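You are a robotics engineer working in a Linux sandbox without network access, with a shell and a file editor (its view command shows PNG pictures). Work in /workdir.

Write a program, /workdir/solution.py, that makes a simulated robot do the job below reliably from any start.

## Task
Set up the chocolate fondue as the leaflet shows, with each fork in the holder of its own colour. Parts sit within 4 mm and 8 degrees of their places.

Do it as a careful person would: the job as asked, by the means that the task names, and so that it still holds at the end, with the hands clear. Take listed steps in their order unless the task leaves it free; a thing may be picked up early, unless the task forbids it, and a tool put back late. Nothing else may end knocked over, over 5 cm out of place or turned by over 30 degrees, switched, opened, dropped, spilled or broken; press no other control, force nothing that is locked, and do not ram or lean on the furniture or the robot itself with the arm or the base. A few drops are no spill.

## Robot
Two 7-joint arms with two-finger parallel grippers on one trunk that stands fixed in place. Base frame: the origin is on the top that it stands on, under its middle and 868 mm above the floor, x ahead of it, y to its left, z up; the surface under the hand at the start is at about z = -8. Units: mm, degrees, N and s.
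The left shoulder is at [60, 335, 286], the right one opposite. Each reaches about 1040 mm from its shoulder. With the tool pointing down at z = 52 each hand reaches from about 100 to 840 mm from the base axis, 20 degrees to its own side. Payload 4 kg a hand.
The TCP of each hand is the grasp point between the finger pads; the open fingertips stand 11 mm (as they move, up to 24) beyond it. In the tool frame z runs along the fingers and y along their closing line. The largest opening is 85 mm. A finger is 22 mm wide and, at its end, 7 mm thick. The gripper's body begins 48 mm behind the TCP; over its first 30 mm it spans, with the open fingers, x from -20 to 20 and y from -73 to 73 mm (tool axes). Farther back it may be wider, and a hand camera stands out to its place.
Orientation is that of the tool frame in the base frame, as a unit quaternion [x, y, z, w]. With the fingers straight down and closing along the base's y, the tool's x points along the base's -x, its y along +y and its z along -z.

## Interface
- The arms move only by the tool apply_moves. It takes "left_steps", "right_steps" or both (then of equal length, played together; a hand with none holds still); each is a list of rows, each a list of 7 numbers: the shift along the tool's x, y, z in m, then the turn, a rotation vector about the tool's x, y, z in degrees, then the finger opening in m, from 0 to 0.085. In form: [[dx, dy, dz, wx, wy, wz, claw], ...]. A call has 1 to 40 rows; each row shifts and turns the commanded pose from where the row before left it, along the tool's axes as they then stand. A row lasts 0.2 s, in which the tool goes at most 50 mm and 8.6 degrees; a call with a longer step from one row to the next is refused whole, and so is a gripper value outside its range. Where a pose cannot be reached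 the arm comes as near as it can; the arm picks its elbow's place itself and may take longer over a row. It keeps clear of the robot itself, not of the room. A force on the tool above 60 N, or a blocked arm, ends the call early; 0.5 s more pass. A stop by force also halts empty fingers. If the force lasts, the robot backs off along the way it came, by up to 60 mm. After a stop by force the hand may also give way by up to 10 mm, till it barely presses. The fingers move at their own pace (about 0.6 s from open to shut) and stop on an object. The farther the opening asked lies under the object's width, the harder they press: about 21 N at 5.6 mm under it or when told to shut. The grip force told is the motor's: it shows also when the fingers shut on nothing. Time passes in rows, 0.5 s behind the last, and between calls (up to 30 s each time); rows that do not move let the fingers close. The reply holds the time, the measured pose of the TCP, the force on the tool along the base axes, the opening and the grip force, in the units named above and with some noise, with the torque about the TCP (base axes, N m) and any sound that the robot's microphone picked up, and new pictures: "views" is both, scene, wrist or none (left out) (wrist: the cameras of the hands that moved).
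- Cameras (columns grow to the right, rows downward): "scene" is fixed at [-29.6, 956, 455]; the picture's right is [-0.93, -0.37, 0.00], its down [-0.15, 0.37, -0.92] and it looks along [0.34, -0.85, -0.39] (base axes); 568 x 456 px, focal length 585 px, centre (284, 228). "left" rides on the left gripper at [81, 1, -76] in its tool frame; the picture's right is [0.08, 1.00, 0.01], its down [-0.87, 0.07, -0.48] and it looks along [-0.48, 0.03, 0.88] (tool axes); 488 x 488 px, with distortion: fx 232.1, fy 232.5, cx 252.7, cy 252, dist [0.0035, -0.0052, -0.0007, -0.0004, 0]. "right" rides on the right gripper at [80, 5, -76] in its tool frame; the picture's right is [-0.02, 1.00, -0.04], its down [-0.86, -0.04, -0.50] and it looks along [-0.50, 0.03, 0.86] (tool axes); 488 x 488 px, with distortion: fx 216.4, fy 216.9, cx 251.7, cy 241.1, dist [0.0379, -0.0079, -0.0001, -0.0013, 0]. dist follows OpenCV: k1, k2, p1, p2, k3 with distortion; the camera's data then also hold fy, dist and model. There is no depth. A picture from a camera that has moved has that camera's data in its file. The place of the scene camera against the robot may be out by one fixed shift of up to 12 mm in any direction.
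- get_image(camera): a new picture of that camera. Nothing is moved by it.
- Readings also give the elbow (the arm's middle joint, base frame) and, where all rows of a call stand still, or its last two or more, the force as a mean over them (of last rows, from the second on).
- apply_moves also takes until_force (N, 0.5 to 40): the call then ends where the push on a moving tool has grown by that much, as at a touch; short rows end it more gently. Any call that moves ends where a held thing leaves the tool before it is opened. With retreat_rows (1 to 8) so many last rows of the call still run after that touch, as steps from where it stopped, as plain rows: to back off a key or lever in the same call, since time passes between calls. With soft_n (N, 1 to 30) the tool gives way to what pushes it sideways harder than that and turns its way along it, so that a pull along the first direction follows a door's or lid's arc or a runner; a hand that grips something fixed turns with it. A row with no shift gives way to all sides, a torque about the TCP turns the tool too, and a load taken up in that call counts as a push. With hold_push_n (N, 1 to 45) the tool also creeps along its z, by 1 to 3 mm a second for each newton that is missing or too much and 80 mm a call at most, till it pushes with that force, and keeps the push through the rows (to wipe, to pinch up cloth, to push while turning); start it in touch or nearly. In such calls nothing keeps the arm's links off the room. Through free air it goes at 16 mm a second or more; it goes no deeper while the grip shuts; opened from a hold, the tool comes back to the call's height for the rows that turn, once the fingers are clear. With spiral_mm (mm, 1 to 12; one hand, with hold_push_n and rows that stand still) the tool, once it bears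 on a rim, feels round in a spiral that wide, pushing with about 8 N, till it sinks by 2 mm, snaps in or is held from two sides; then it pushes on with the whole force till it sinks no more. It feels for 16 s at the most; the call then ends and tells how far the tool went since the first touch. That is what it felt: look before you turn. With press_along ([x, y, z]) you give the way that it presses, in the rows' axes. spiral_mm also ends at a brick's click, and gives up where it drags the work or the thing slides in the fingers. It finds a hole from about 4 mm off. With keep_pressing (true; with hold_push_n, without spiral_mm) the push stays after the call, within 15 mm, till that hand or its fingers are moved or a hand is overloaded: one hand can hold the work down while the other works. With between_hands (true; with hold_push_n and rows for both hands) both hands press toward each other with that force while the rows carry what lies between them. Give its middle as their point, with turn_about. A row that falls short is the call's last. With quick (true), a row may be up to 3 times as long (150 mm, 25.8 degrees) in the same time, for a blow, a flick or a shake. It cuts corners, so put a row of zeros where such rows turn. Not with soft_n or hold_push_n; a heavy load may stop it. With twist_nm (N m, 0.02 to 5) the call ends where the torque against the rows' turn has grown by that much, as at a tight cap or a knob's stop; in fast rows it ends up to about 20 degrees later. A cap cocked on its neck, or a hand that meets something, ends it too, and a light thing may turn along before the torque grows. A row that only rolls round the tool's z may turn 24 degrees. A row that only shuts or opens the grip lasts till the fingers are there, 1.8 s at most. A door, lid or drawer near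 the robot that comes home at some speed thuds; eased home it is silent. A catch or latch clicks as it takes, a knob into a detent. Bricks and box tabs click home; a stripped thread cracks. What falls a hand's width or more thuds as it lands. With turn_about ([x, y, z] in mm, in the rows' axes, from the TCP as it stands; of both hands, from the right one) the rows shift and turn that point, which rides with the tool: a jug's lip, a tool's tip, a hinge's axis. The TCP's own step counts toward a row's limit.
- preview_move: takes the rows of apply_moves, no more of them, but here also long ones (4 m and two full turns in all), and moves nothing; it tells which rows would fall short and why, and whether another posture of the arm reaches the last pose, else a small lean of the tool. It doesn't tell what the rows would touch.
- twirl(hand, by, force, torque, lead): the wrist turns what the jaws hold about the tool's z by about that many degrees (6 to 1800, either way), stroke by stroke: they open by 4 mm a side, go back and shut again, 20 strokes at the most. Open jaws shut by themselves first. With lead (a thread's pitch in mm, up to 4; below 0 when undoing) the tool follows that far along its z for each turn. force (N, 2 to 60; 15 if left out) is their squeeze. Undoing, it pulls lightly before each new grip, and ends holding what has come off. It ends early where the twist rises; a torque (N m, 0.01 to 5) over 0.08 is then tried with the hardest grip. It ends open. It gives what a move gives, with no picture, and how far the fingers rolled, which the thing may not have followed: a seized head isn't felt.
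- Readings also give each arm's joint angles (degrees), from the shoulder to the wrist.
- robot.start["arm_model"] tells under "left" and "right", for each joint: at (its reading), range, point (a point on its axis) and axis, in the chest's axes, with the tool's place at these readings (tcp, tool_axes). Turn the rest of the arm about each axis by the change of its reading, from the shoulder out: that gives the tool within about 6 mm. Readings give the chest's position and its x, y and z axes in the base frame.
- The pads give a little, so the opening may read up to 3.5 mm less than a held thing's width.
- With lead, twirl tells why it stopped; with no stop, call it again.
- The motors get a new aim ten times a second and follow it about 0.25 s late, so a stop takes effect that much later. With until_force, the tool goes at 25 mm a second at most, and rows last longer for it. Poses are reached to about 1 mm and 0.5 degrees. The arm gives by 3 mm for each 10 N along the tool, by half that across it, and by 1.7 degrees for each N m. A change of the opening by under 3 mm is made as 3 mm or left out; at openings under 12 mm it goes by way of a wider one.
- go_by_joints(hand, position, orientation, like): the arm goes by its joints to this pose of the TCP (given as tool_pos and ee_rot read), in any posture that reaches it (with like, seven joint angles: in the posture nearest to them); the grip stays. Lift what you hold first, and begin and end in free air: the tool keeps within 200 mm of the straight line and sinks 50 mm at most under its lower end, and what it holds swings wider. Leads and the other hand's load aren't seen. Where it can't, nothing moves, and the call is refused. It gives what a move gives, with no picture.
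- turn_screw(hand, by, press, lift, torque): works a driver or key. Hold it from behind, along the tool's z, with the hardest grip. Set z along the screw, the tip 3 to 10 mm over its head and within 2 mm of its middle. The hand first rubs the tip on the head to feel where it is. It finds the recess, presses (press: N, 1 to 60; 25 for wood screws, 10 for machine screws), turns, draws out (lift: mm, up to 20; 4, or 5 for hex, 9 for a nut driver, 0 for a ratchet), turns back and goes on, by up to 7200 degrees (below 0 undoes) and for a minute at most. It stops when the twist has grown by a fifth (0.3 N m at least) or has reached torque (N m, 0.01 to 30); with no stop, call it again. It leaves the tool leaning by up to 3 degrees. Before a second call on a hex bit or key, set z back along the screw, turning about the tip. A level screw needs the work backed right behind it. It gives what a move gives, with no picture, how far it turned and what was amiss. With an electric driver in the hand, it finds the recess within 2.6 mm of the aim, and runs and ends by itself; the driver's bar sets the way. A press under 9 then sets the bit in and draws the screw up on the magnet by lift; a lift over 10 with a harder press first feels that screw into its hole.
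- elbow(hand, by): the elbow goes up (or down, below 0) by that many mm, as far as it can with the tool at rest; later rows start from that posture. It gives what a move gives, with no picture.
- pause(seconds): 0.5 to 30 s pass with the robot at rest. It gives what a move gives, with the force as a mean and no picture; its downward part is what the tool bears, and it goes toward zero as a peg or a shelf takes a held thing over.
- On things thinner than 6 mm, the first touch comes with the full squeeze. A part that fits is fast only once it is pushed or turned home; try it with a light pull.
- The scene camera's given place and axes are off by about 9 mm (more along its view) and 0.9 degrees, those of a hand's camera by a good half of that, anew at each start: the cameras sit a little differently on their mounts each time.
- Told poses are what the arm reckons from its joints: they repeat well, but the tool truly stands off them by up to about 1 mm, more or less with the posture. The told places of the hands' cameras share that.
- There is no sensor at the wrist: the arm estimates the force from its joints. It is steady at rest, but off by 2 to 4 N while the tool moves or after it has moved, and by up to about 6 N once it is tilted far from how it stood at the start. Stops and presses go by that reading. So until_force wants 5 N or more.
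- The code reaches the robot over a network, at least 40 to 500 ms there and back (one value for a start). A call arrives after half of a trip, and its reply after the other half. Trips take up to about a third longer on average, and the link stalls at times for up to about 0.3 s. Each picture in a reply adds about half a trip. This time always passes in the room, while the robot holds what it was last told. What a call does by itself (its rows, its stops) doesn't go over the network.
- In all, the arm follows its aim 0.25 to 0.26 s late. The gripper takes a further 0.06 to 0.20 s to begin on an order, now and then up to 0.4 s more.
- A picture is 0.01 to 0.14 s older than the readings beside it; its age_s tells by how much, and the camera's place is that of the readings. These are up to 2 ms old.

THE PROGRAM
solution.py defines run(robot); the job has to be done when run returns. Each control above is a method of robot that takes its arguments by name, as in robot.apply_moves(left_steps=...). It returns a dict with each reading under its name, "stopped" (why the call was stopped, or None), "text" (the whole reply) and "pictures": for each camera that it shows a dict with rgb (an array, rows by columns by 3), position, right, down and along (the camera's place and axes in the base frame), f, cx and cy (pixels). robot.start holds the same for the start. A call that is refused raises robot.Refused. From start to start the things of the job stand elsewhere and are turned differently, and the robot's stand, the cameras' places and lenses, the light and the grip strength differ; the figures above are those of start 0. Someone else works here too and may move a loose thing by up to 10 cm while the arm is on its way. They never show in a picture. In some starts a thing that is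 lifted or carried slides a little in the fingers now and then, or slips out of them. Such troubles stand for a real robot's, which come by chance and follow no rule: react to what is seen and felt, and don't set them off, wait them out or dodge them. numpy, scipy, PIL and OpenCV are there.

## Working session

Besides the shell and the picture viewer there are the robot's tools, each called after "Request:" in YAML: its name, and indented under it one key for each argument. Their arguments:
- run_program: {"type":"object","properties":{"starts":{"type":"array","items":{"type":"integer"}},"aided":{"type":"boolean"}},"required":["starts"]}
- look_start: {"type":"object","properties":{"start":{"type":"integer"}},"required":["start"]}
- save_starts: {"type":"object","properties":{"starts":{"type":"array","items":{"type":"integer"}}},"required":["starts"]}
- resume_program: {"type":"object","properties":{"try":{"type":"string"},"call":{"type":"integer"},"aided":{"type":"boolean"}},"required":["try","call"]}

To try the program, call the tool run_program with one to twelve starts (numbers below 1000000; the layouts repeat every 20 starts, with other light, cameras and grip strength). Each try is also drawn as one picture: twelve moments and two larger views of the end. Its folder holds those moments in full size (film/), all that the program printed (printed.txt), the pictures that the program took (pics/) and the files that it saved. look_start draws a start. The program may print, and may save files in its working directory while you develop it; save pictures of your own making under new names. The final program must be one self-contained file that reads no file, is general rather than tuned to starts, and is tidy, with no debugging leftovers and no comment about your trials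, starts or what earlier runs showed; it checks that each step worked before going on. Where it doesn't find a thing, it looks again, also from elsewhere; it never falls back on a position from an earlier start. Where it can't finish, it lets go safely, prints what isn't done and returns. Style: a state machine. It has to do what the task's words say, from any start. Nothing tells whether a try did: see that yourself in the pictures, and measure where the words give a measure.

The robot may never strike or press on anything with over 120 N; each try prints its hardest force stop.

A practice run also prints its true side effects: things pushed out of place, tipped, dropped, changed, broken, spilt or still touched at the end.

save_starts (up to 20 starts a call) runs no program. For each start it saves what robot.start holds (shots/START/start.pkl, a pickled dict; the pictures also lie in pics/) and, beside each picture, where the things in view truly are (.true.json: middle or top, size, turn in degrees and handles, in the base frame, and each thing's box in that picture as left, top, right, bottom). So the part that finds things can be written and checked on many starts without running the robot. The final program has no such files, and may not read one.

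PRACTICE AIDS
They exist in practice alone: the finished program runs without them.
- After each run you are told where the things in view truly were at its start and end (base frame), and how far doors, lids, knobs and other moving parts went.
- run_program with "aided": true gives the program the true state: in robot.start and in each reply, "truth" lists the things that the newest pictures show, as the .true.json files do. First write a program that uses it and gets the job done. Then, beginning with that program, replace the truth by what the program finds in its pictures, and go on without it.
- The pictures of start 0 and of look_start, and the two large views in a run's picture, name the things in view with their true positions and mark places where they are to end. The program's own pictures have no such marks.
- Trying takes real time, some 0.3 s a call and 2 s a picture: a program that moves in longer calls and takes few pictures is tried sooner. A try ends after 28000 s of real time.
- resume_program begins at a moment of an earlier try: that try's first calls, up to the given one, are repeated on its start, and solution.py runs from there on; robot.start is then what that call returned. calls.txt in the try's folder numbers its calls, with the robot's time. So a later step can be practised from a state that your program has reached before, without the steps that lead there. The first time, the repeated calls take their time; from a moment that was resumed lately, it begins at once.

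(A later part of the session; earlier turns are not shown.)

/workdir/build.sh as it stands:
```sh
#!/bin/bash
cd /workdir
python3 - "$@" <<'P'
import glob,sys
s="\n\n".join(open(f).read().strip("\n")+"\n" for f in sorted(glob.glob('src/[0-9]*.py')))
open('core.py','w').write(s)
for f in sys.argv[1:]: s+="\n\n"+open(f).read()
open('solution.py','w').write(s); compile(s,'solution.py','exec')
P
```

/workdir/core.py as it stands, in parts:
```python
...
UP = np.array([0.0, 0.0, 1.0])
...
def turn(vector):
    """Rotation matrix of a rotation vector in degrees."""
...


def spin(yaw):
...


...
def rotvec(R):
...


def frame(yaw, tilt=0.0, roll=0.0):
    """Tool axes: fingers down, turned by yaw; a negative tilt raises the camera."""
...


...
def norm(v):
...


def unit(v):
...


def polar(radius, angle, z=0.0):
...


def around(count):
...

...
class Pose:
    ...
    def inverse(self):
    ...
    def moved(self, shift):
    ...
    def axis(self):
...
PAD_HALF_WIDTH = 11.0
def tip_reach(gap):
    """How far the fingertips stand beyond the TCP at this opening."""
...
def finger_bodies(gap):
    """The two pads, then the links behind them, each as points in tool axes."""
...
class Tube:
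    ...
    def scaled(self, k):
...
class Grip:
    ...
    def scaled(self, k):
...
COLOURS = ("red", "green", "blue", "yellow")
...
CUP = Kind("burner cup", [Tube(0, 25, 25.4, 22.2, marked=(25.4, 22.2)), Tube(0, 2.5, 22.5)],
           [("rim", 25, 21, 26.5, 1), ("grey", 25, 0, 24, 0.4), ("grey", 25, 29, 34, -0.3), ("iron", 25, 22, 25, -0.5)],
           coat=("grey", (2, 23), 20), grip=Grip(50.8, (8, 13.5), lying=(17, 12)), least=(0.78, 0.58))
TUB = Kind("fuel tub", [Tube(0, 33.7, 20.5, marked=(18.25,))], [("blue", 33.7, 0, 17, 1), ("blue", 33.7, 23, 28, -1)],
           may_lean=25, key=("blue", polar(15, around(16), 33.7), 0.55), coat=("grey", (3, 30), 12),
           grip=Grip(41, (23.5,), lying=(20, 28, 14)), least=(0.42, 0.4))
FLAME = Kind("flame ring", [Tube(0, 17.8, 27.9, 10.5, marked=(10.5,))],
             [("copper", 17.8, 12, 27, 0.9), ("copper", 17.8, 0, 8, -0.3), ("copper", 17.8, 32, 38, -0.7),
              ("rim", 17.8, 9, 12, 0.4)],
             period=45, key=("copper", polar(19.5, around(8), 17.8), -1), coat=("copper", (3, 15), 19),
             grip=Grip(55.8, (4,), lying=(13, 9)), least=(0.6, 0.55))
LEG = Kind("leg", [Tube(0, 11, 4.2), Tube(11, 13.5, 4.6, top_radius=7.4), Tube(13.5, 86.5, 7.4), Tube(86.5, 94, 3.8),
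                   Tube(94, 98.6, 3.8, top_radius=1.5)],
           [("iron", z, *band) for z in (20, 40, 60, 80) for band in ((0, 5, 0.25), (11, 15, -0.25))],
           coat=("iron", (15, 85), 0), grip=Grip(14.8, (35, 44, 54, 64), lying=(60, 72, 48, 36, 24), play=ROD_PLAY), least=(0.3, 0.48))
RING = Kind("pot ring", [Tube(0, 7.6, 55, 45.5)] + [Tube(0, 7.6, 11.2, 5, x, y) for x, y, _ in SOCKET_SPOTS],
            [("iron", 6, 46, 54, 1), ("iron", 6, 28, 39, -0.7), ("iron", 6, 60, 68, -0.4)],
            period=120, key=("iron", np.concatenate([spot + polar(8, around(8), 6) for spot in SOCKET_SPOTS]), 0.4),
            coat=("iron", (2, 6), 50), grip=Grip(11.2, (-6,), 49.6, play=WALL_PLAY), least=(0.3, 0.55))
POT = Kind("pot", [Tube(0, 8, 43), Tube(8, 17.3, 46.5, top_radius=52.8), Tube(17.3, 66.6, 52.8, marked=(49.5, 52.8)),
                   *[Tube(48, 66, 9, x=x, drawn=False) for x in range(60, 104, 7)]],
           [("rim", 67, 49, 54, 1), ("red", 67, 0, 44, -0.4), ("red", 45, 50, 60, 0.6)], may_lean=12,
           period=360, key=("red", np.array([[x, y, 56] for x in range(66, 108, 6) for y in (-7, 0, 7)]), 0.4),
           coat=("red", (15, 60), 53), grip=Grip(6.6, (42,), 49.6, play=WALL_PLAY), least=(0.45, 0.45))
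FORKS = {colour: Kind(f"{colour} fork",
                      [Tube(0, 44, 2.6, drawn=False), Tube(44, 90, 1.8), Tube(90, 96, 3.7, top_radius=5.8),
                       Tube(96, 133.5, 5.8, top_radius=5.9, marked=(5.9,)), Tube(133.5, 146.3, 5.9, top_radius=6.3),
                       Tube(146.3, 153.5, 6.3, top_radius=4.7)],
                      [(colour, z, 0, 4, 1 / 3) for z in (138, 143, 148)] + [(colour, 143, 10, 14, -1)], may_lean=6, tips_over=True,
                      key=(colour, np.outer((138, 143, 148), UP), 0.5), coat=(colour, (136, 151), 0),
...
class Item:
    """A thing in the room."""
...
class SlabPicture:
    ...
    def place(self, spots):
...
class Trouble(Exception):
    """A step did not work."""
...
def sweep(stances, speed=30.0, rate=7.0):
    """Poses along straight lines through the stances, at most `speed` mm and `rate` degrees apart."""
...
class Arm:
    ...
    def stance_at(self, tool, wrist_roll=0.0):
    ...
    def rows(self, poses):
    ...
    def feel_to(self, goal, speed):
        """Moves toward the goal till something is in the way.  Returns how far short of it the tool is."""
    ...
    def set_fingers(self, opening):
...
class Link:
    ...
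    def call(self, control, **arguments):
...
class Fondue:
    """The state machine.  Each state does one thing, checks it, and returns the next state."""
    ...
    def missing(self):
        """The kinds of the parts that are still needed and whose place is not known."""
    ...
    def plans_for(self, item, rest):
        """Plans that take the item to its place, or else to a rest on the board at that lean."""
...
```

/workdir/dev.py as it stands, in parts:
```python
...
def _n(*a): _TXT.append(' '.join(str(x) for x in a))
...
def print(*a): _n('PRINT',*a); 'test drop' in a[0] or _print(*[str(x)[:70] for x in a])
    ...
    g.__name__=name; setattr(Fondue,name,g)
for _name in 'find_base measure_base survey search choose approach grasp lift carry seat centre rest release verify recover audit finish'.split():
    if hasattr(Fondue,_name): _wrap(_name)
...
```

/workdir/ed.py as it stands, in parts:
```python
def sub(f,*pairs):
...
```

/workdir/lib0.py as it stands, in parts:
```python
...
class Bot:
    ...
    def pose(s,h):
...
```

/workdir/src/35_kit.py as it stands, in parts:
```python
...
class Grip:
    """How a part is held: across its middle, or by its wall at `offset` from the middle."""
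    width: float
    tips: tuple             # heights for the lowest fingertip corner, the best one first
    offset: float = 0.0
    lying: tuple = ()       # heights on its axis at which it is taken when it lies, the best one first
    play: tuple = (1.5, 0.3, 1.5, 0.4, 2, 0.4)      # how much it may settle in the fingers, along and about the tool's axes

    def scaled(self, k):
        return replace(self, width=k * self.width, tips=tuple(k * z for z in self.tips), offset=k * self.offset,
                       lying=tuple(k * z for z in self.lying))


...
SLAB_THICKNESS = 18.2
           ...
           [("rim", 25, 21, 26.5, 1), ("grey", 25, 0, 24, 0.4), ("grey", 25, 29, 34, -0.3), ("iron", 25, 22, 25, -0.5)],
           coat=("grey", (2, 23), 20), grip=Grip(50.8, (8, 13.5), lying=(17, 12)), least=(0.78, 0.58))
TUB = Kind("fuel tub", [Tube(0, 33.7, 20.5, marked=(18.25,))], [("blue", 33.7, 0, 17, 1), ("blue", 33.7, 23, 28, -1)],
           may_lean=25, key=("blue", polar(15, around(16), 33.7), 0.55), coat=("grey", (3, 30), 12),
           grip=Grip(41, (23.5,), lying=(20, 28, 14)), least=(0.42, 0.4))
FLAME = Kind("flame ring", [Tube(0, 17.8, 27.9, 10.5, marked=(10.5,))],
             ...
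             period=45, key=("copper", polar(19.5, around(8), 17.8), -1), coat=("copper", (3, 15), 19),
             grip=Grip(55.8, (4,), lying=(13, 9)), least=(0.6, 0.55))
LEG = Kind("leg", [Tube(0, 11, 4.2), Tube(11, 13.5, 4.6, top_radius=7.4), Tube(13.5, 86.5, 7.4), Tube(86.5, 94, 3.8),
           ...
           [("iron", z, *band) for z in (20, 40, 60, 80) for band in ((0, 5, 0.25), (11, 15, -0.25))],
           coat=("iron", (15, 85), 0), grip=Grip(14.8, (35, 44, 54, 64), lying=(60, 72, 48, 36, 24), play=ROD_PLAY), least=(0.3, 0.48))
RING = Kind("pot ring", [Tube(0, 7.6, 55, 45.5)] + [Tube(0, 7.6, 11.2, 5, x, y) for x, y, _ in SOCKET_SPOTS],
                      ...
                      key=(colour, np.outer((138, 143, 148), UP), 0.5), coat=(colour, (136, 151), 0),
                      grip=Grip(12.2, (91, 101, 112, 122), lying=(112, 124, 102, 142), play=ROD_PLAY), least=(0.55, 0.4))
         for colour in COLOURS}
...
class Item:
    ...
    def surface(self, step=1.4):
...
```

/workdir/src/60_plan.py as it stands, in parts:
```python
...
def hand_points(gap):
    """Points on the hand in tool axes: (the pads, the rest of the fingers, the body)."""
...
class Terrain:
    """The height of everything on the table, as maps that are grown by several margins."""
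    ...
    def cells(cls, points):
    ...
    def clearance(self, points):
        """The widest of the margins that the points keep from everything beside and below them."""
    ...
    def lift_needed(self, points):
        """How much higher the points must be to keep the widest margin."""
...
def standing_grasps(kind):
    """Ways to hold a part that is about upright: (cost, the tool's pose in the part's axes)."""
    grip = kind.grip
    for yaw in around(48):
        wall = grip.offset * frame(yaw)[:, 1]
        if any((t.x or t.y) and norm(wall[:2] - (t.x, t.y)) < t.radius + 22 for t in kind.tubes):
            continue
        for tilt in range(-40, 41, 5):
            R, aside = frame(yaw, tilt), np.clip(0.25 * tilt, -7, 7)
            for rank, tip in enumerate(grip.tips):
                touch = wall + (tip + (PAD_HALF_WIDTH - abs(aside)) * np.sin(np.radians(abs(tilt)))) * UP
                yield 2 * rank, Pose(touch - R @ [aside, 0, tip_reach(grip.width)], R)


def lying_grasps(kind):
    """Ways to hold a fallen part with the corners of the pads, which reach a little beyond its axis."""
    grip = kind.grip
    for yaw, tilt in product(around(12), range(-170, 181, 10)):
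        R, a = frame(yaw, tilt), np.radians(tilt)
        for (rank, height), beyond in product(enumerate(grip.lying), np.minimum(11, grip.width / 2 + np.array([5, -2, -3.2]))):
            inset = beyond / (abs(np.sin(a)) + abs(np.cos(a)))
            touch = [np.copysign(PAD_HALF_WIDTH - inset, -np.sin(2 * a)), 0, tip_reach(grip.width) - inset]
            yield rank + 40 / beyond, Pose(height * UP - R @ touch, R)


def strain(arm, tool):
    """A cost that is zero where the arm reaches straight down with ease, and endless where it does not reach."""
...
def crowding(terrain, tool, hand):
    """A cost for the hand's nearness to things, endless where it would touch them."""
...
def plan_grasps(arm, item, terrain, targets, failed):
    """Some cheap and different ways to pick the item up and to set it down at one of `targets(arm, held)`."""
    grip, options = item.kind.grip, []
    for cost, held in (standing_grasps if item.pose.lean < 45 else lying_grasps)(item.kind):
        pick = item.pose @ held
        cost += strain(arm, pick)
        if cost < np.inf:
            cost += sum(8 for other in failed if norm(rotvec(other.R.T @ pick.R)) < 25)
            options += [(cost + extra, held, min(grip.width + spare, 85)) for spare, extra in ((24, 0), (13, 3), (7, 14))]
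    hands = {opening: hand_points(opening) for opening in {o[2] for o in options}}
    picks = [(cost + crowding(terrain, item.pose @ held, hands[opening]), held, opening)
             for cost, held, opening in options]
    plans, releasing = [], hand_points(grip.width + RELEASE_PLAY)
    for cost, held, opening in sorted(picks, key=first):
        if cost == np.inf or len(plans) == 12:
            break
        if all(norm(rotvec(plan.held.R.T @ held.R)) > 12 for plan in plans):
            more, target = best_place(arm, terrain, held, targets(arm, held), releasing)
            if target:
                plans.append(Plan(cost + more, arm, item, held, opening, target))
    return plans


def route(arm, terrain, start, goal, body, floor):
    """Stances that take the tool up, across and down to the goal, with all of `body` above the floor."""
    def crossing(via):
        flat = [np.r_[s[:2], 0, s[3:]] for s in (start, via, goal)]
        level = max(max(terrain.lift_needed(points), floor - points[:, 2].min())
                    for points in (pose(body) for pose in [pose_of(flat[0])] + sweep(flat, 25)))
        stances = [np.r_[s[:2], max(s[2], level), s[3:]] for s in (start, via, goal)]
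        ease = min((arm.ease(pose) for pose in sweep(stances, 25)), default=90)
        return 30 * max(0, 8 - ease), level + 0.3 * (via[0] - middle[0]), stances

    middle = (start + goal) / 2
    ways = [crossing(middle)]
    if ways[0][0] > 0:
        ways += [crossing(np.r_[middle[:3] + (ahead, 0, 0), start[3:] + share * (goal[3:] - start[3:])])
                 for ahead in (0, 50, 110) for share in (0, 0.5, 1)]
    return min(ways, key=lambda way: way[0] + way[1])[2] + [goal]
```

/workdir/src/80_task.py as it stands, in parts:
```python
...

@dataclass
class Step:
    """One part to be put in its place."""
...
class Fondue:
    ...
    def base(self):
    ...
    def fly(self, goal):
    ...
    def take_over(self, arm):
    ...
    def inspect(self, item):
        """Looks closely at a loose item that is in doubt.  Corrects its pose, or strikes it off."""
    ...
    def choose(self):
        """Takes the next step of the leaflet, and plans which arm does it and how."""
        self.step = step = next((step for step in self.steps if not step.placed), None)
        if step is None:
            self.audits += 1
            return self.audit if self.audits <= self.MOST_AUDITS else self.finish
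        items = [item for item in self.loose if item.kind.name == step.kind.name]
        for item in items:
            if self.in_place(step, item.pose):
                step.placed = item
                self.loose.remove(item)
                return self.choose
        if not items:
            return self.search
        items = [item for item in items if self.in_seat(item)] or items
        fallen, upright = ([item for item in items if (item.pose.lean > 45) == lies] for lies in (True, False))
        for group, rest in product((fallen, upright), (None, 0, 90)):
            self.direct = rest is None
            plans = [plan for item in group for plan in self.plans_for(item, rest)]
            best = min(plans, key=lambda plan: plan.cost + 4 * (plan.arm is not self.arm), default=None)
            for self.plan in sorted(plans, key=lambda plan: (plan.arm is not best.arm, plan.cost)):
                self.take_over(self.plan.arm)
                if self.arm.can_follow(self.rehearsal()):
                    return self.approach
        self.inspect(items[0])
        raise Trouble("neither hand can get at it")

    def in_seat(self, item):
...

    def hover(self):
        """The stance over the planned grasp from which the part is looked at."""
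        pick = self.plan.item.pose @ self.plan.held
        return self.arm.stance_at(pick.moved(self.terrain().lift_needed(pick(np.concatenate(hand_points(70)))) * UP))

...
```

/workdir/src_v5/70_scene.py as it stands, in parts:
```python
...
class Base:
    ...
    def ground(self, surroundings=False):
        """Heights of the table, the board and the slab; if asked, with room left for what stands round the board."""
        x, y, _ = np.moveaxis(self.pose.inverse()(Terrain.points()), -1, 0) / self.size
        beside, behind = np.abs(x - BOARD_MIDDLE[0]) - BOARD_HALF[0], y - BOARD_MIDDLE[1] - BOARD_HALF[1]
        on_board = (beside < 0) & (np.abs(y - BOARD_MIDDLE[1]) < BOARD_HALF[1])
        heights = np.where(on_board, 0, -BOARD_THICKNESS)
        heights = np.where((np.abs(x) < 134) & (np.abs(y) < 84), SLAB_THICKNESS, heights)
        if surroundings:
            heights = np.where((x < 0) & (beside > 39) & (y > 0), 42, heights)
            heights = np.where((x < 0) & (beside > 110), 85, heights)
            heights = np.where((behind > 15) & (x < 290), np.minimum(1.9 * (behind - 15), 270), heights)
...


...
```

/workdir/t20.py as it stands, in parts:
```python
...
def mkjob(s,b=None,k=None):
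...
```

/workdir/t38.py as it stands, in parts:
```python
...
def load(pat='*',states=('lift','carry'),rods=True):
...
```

View /workdir/v/a.png

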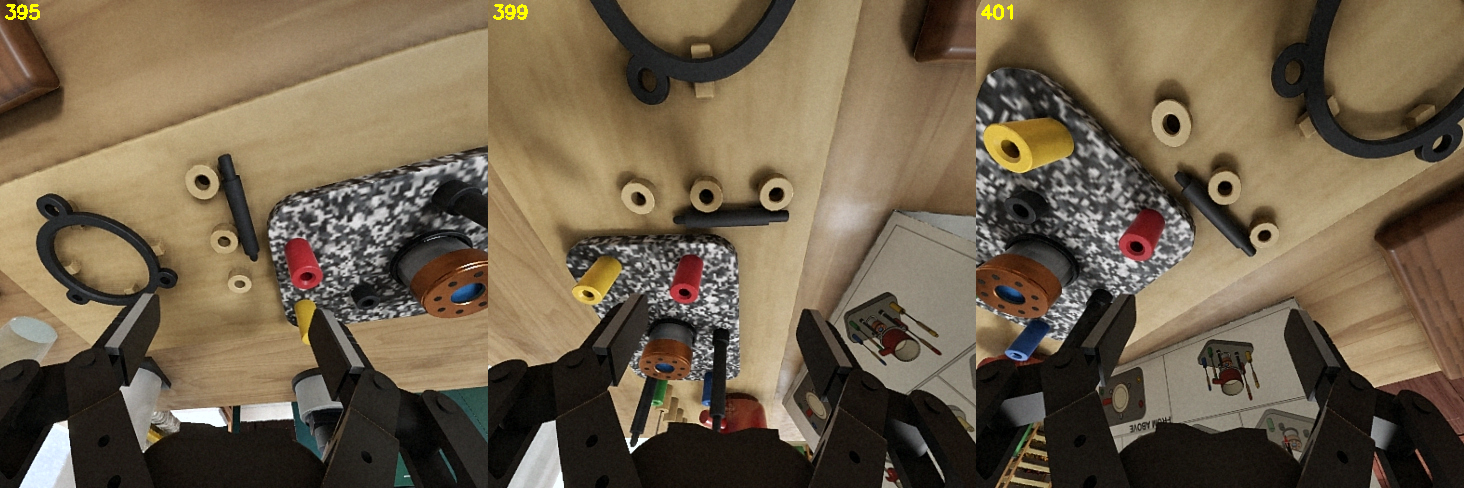

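```bash
cd /workdir && python3 - <<'E'
from ed import *
sub('35_kit.py',"# heights on its axis at which it is taken when it lies, the best one first","# the best, lowest and highest place on its axis at which to take it when it lies",
"lying=(17, 12)","lying=(17, 13, 17)","lying=(20, 28, 14)","lying=(20, 12, 28)","lying=(13, 9)","lying=(13, 9, 13)","lying=(60, 72, 48, 36, 24)","lying=(58, 14, 86)","lying=(112, 124, 102, 142)","lying=(110, 98, 146)")
sub('60_plan.py',"""    grip = kind.grip
    for yaw, tilt in product(around(12), range(-170, 181, 10)):
        R, a = frame(yaw, tilt), np.radians(tilt)
        for (rank, height), beyond in product(enumerate(grip.lying), np.minimum(11, grip.width / 2 + np.array([5, -2, -3.2]))):
""","""    grip = kind.grip
    if not grip.lying:
        return
    best, lowest, highest = grip.lying
    for yaw, tilt in product(around(12), range(-170, 181, 10)):
        R, a = frame(yaw, tilt), np.radians(tilt)
        for height, beyond in product(np.arange(lowest, highest + 1, 3.6), {min(11, grip.width / 2 + d) for d in (5, -2, -3.2)}):
""","yield rank + 40 / beyond,","yield abs(height - best) / 10 + 40 / beyond,",
'''def route(arm,''','''def plan_shoves(arm, item, terrain, floor, failed):
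    """Ways to push an item into the open with the shut fingers, but not below the floor: (cost, arm, tool, shift)."""
    hand, body = hand_points(0), item.surface(4) - item.middle
    core = item.pose(item.pose.inverse()(item.surface(4)) * (0.4, 0.4, 1))
    heading = np.degrees(np.arctan2(item.pose.axis[1], item.pose.axis[0]))
    floor = min(floor, terrain.ground[Terrain.cells(item.middle)]) - 1
    for angle, distance in product(heading + around(8), (25, 50, 90)):
        way, side = polar(1, angle), polar(1, angle + 90)
        path = np.outer(np.linspace(0, distance, 7), way)
        if not all(terrain.clearance(core + shift + 3 * UP) for shift in path[1:]) \\
                or terrain.ground[Terrain.cells(item.middle + path[-1])] < floor:
            continue
        hemmed = np.mean(terrain.maps[-2][Terrain.cells(core + path[-1])] - Terrain.MARGINS[-2] > core[:, 2])
        strip = body[np.abs(body @ side) < 11]
        rear = strip[strip @ way < (strip @ way).min() + 3].mean(0)
        for yaw, tilt, aside in product(angle + around(4), (0, -25, 25), (0, -5, 5)):
            R = frame(yaw, tilt)
            tool = Pose(item.middle + rear - 17 * way + aside * side - 3 * UP - R @ (tip_reach(0) * UP), R)
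            tool = tool.moved(PAD_HALF_WIDTH * np.sin(np.radians(abs(tilt))) * UP)
            cost = strain(arm, tool) + 100 * hemmed + 0.1 * distance + abs(aside) + 4 * distrust(tool, failed)
            if cost < np.inf:
                yield cost + max(crowding(terrain, tool.moved(shift), hand) for shift in path), arm, tool, path[-1]


def route(arm,''',
"""            cost += sum(8 for other in failed if norm(rotvec(other.R.T @ pick.R)) < 25)
""","""            cost += distrust(pick, failed)
""",
'''@dataclass
class Plan:''','''def distrust(tool, failed):
    """A cost for each tool pose like this one that did not work."""
    return sum(8 for other in failed if norm(rotvec(other.R.T @ tool.R)) < 25)


@dataclass
class Plan:''')
sub('70_scene.py',"""np.where((np.abs(x) < 134) & (np.abs(y) < 84), SLAB_THICKNESS, heights)""","""np.where(np.hypot((np.abs(x) - 116).clip(0), (np.abs(y) - 66).clip(0)) < 18, SLAB_THICKNESS, heights)""")
sub('80_task.py',"""        self.inspect(items[0])
        raise Trouble("neither hand can get at it")
""","""        return self.shove
""",'''    def hover(self):
''','''    def shove(self):
        """Where no grip fits: pushes the part gently into the open, once it has been seen from close by."""
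        item = next(item for item in self.loose if item.kind.name == self.step.kind.name)
        terrain, failed = self.terrain(without=item), self.step.failed
        ways = [way for arm in self.arms.values() if item.inspections and not self.in_seat(item)
                for way in plan_shoves(arm, item, terrain, self.base.board_level, failed) if way[0] < np.inf]
        if ways:
            _, arm, tool, shift = min(ways, key=first)
            failed.append(tool)
            self.take_over(arm)
            self.fly(self.over(tool))
            arm.set_fingers(0)
            if arm.feel_to(tool, 3) < 3:
                item.pose = item.pose.moved(shift - unit(shift) * arm.feel_to(tool.moved(shift), 3))
            arm.feel_to(self.over(arm.tool), 10)
        self.inspect(item)
        raise Trouble("neither hand could get hold of it")

    def over(self, tool):
        """The pose straight above a tool's pose in which the hand is well clear of everything."""
        hand = np.concatenate([*hand_points(70), *finger_bodies(20)])
        return tool.moved(max(0, self.terrain().lift_needed(tool(hand))) * UP)

    def hover(self):
''')
E
grep -n "hover\|lift_needed" src/80_task.py
```

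```text
209:            options = [(off, tool.moved(max(0, terrain.lift_needed(tool(hand)), floor - tool(hand)[:, 2].min()) * UP))
402:        return tool.moved(max(0, self.terrain().lift_needed(tool(hand))) * UP)
404:    def hover(self):
407:        return self.arm.stance_at(pick.moved(self.terrain().lift_needed(pick(np.concatenate(hand_points(70)))) * UP))
413:        return (self.way(terrain, arm.stance, self.hover()) + [pick]
420:        hover = self.hover()
421:        arm.travel(self.way(self.terrain(), arm.stance, hover)[:-1], still=2)
426:            if arm.tool.p[2] > hover[2] + 10 and arm.feel_to(pose_of(hover), 10) > 3:
427:                self.step.failed.append(pose_of(hover))
```

```bash
cd /workdir && ./build.sh dev.py && cat > t41.py <<'E'
"""rolled rods: plan or shove available?"""
from t20 import *
from collections import Counter
F=pickle.load(open('fits.pkl','rb')); FX=pickle.load(open('fx.pkl','rb'))
names=[(CUP,'cup'),(TUB,'fuel'),(FLAME,'flame'),(LEG,'leg'),(RING,'pot ring'),(POT,'chocolate pot')]+[(FORKS[c],c+' dip') for c in COLOURS]
rng=np.random.default_rng(int(sys.argv[1])); C=Counter(); T=[]
for trial in range(int(sys.argv[2])):
    s=int(rng.integers(20)); job,b,k=mkjob(s); job.glass=[FX[s][0]]; job.loose=[Item(K.scaled(k),f.pose) for K,n in names for f in F[s,n]]
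    i=int(rng.choice([3,4,5,3,4,5,8,9,10,11]))
    for j,st in enumerate(job.steps[:i+1]):
        job.loose.remove(next(x for x in job.loose if x.kind.name==st.kind.name))
        if j<i: st.placed=Item(st.kind,b@Pose(st.spot))
    job.step=st; K=st.kind; ter=job.terrain(); body=Item(K,Pose(np.zeros(3))).surface(3)*(.75,.75,1)
    def pose(c,hd): R=spin(hd)@turn([0,90,0]); return Pose(c-R[:,2]*K.height/2,R)
    free=lambda c,hd: ter.clearance(pose(c,hd)(body)+1*UP)>0
    while True:
        c=b([rng.uniform(-260,-130) if i<8 else rng.uniform(130,400),rng.uniform(-90,130),0]); c[2]=ter.ground[Terrain.cells(c)]+K.grip.width/2; hd=rng.uniform(0,360)
        if free(c,hd): break
    for _ in range(120):
        for dh in (0,1,-1,2,-2):
            c2=c+polar(1,hd+90)
            if free(c2,hd+dh) and ter.ground[Terrain.cells(c2)]>c[2]-9: c,hd=c2,hd+dh; break
    it=Item(K,pose(c,hd),1); job.loose.append(it); o=''
    for n in range(3):
        t0=time.time(); r=next((str(rest) for rest in (None,90) if job.plans_for(it,rest)),None); T.append(time.time()-t0)
        if r: o+=r; break
        t0=time.time(); W=[w for a in job.arms.values() for w in plan_shoves(a,it,ter,job.base.board_level,[]) if w[0]<np.inf]
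        if not W: o+='STUCK'; break
        w=min(W,key=first); o+='shove '; print('  ',s,st.name,b.inverse()(it.middle).round(),round(hd-b.yaw)%180,'cost',round(w[0]),'shift',(w[3]@b.R).round(),round(time.time()-t0,1)); it.pose=it.pose.moved(w[3])
    if 'STUCK' in o or o.endswith(' '): print(s,st.name,b.inverse()(it.middle).round(),round(hd-b.yaw)%180,o)
    C[K.name[-3:],o]+=1
print(sorted(C.items()),np.round([np.mean(T),np.max(T)],1))
E
(timeout 560 python3 t41.py 1 50 > o1.txt 2>&1 & timeout 560 python3 t41.py 2 50 > o2.txt 2>&1; wait); cat o1.txt o2.txt
```

```text
   9 red fork [358. -14. -12.] 177 cost 65 shift [-50.   3.  -0.] 0.6
11 leg 2 [-256.   -5.  -10.] 12 STUCK
3 red fork [380.   5. -12.] 38 STUCK
   5 green fork [344. -13. -12.] 178 cost 75 shift [-50.   1.  -0.] 0.4
   5 green fork [294. -11. -12.] 178 cost 80 shift [50. -1.  0.] 0.6
   5 green fork [344. -13. -12.] 178 cost 75 shift [-50.   1.  -0.] 0.4
5 green fork [294. -11. -12.] 178 shove shove shove 
   9 blue fork [143.  16. -12.] 88 cost 117 shift [ -1. -50.   0.] 0.8
   9 blue fork [142. -34. -12.] 88 cost 108 shift [ -1. -25.   0.] 0.5
   9 blue fork [141. -59. -12.] 88 cost 104 shift [ 1. 25. -0.] 0.6
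9 blue fork [142. -34. -12.] 88 shove shove shove 
[(('leg', '90'), 11), (('leg', 'None'), 17), (('leg', 'STUCK'), 1), (('ork', '90'), 6), (('ork', 'None'), 11), (('ork', 'STUCK'), 1), (('ork', 'shove 90'), 1), (('ork', 'shove shove shove '), 2)] [2.7 4.8]
   13 red fork [160.  42. -12.] 128 cost 20 shift [20. 15.  0.] 0.6
   5 yellow fork [304. -69. -12.] 59 cost 81 shift [-13. -22.  -0.] 0.1
5 yellow fork [291. -91. -12.] 59 shove STUCK
11 leg 1 [-226.   12.  -10.] 31 STUCK
   8 green fork [133. -51. -12.] 85 cost 102 shift [ 5. 50. -0.] 0.4
   8 green fork [137.  -2. -12.] 85 cost 110 shift [ -5. -50.   0.] 0.6
   8 green fork [133. -51. -12.] 85 cost 102 shift [ 5. 50. -0.] 0.4
8 green fork [137.  -2. -12.] 85 shove shove shove 
[(('leg', '90'), 11), (('leg', 'None'), 16), (('leg', 'STUCK'), 1), (('ork', '90'), 8), (('ork', 'None'), 11), (('ork', 'shove None'), 1), (('ork', 'shove STUCK'), 1), (('ork', 'shove shove shove '), 1)] [2.9 4.7]
```

```bash
cd /workdir && python3 - <<'E'
from ed import *
sub('60_plan.py',"""    core = item.pose(item.pose.inverse()(item.surface(4)) * (0.4, 0.4, 1))
""","""    core = item.pose(item.pose.inverse()(item.surface(4)) * (0.4, 0.4, 1))
    hold = core[(core - item.pose.p) @ item.pose.axis >= min(item.kind.grip.lying, default=0)]
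""","terrain.maps[-2][Terrain.cells(core + path[-1])] - Terrain.MARGINS[-2] > core[:, 2])","terrain.maps[-2][Terrain.cells(hold + path[-1])] - Terrain.MARGINS[-2] > hold[:, 2])")
E
./build.sh dev.py; (timeout 560 python3 t41.py 1 50 > o1.txt 2>&1 & timeout 560 python3 t41.py 2 50 > o2.txt 2>&1; wait); cat o1.txt o2.txt
```

```text
   9 red fork [358. -14. -12.] 177 cost 59 shift [-50.   3.  -0.] 0.5
11 leg 2 [-256.   -5.  -10.] 12 STUCK
3 red fork [380.   5. -12.] 38 STUCK
   5 green fork [344. -13. -12.] 178 cost 78 shift [-50.   1.  -0.] 0.4
   5 green fork [294. -11. -12.] 178 cost 78 shift [50. -1.  0.] 0.6
   5 green fork [344. -13. -12.] 178 cost 78 shift [-50.   1.  -0.] 0.4
5 green fork [294. -11. -12.] 178 shove shove shove 
   9 blue fork [143.  16. -12.] 88 cost 117 shift [ -1. -25.   0.] 0.7
   9 blue fork [142.  -9. -12.] 88 cost 99 shift [ 1. 25. -0.] 0.7
   9 blue fork [143.  16. -12.] 88 cost 117 shift [ -1. -25.   0.] 0.7
9 blue fork [142.  -9. -12.] 88 shove shove shove 
[(('leg', '90'), 11), (('leg', 'None'), 17), (('leg', 'STUCK'), 1), (('ork', '90'), 6), (('ork', 'None'), 11), (('ork', 'STUCK'), 1), (('ork', 'shove 90'), 1), (('ork', 'shove shove shove '), 2)] [2.8 4.8]
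   13 red fork [160.  42. -12.] 128 cost 20 shift [20. 15.  0.] 0.6
   5 yellow fork [304. -69. -12.] 59 cost 127 shift [-13. -22.  -0.] 0.1
5 yellow fork [291. -91. -12.] 59 shove STUCK
11 leg 1 [-226.   12.  -10.] 31 STUCK
   8 green fork [133. -51. -12.] 85 cost 86 shift [ 5. 50. -0.] 0.4
   8 green fork [137.  -2. -12.] 85 cost 117 shift [ -2. -25.   0.] 0.6
   8 green fork [135. -27. -12.] 85 cost 83 shift [ 2. 25. -0.] 0.5
8 green fork [137.  -2. -12.] 85 shove shove shove 
[(('leg', '90'), 11), (('leg', 'None'), 16), (('leg', 'STUCK'), 1), (('ork', '90'), 8), (('ork', 'None'), 11), (('ork', 'shove None'), 1), (('ork', 'shove STUCK'), 1), (('ork', 'shove shove shove '), 1)] [3.  4.9]
```

```bash
cd /workdir && cat > exp6.py <<'E'
# drop some parts once on their way, then let the program recover; sometimes force a shove
_carry0=Fondue.carry
def _carry(self):
    if self.step.name not in _ST['drops']: return _carry0(self)
    _ST['drops'].remove(self.step.name); arm=self.arm; rng=_ST['rng']; _ST['shove']=_ST.get('force') and rng.random()<.4
    goal = self.plan.place.moved((self.step.entry + 32) * UP) @ self.in_hand.inverse()
    poses=sweep([arm.stance]+self.way(self.terrain(), arm.stance, arm.stance_at(goal), Item(self.step.kind, self.in_hand)))[:37]
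    k=int(rng.integers(0,int(.6*len(poses))+1)); rows=arm.rows(poses[:k+3])
    for r in list(rows.values())[0][k:]: r[6]=min(arm.gap+14,85)/1000
    self.link.call('apply_moves',**rows,views='none'); _n('DROP',self.step.name,k,len(poses)); arm.set_fingers(0)
    raise Trouble('test drop')
Fondue.carry=_carry
_choose0=Fondue.choose
def _choose(self):
    if _ST.pop('shove',0) and not self.missing():
        self.loose.sort(key=lambda i:-i.inspections); _n('FORCED SHOVE'); return self.shove
    return _choose0(self)
Fondue.choose=_choose
_run=run
def run(robot):
    rng=_ST['rng']=np.random.default_rng(int(np.sum(robot.start['pictures']['scene']['rgb'][:50]))); _ST['force']=FORCE
    _ST['drops']=[f'leg {rng.integers(1,4)}',str(rng.choice(COLOURS))+' fork']+[str(x) for x in rng.permutation(['burner cup','fuel tub','flame ring','pot ring'])[:3]]; _ST['most']=19; _run(robot)
FORCE=True
E
sed -i "s/'find_base measure_base survey search choose approach/'shove find_base measure_base survey search choose approach/" dev.py; ./build.sh dev.py exp6.py
```

```text
(no output)
```

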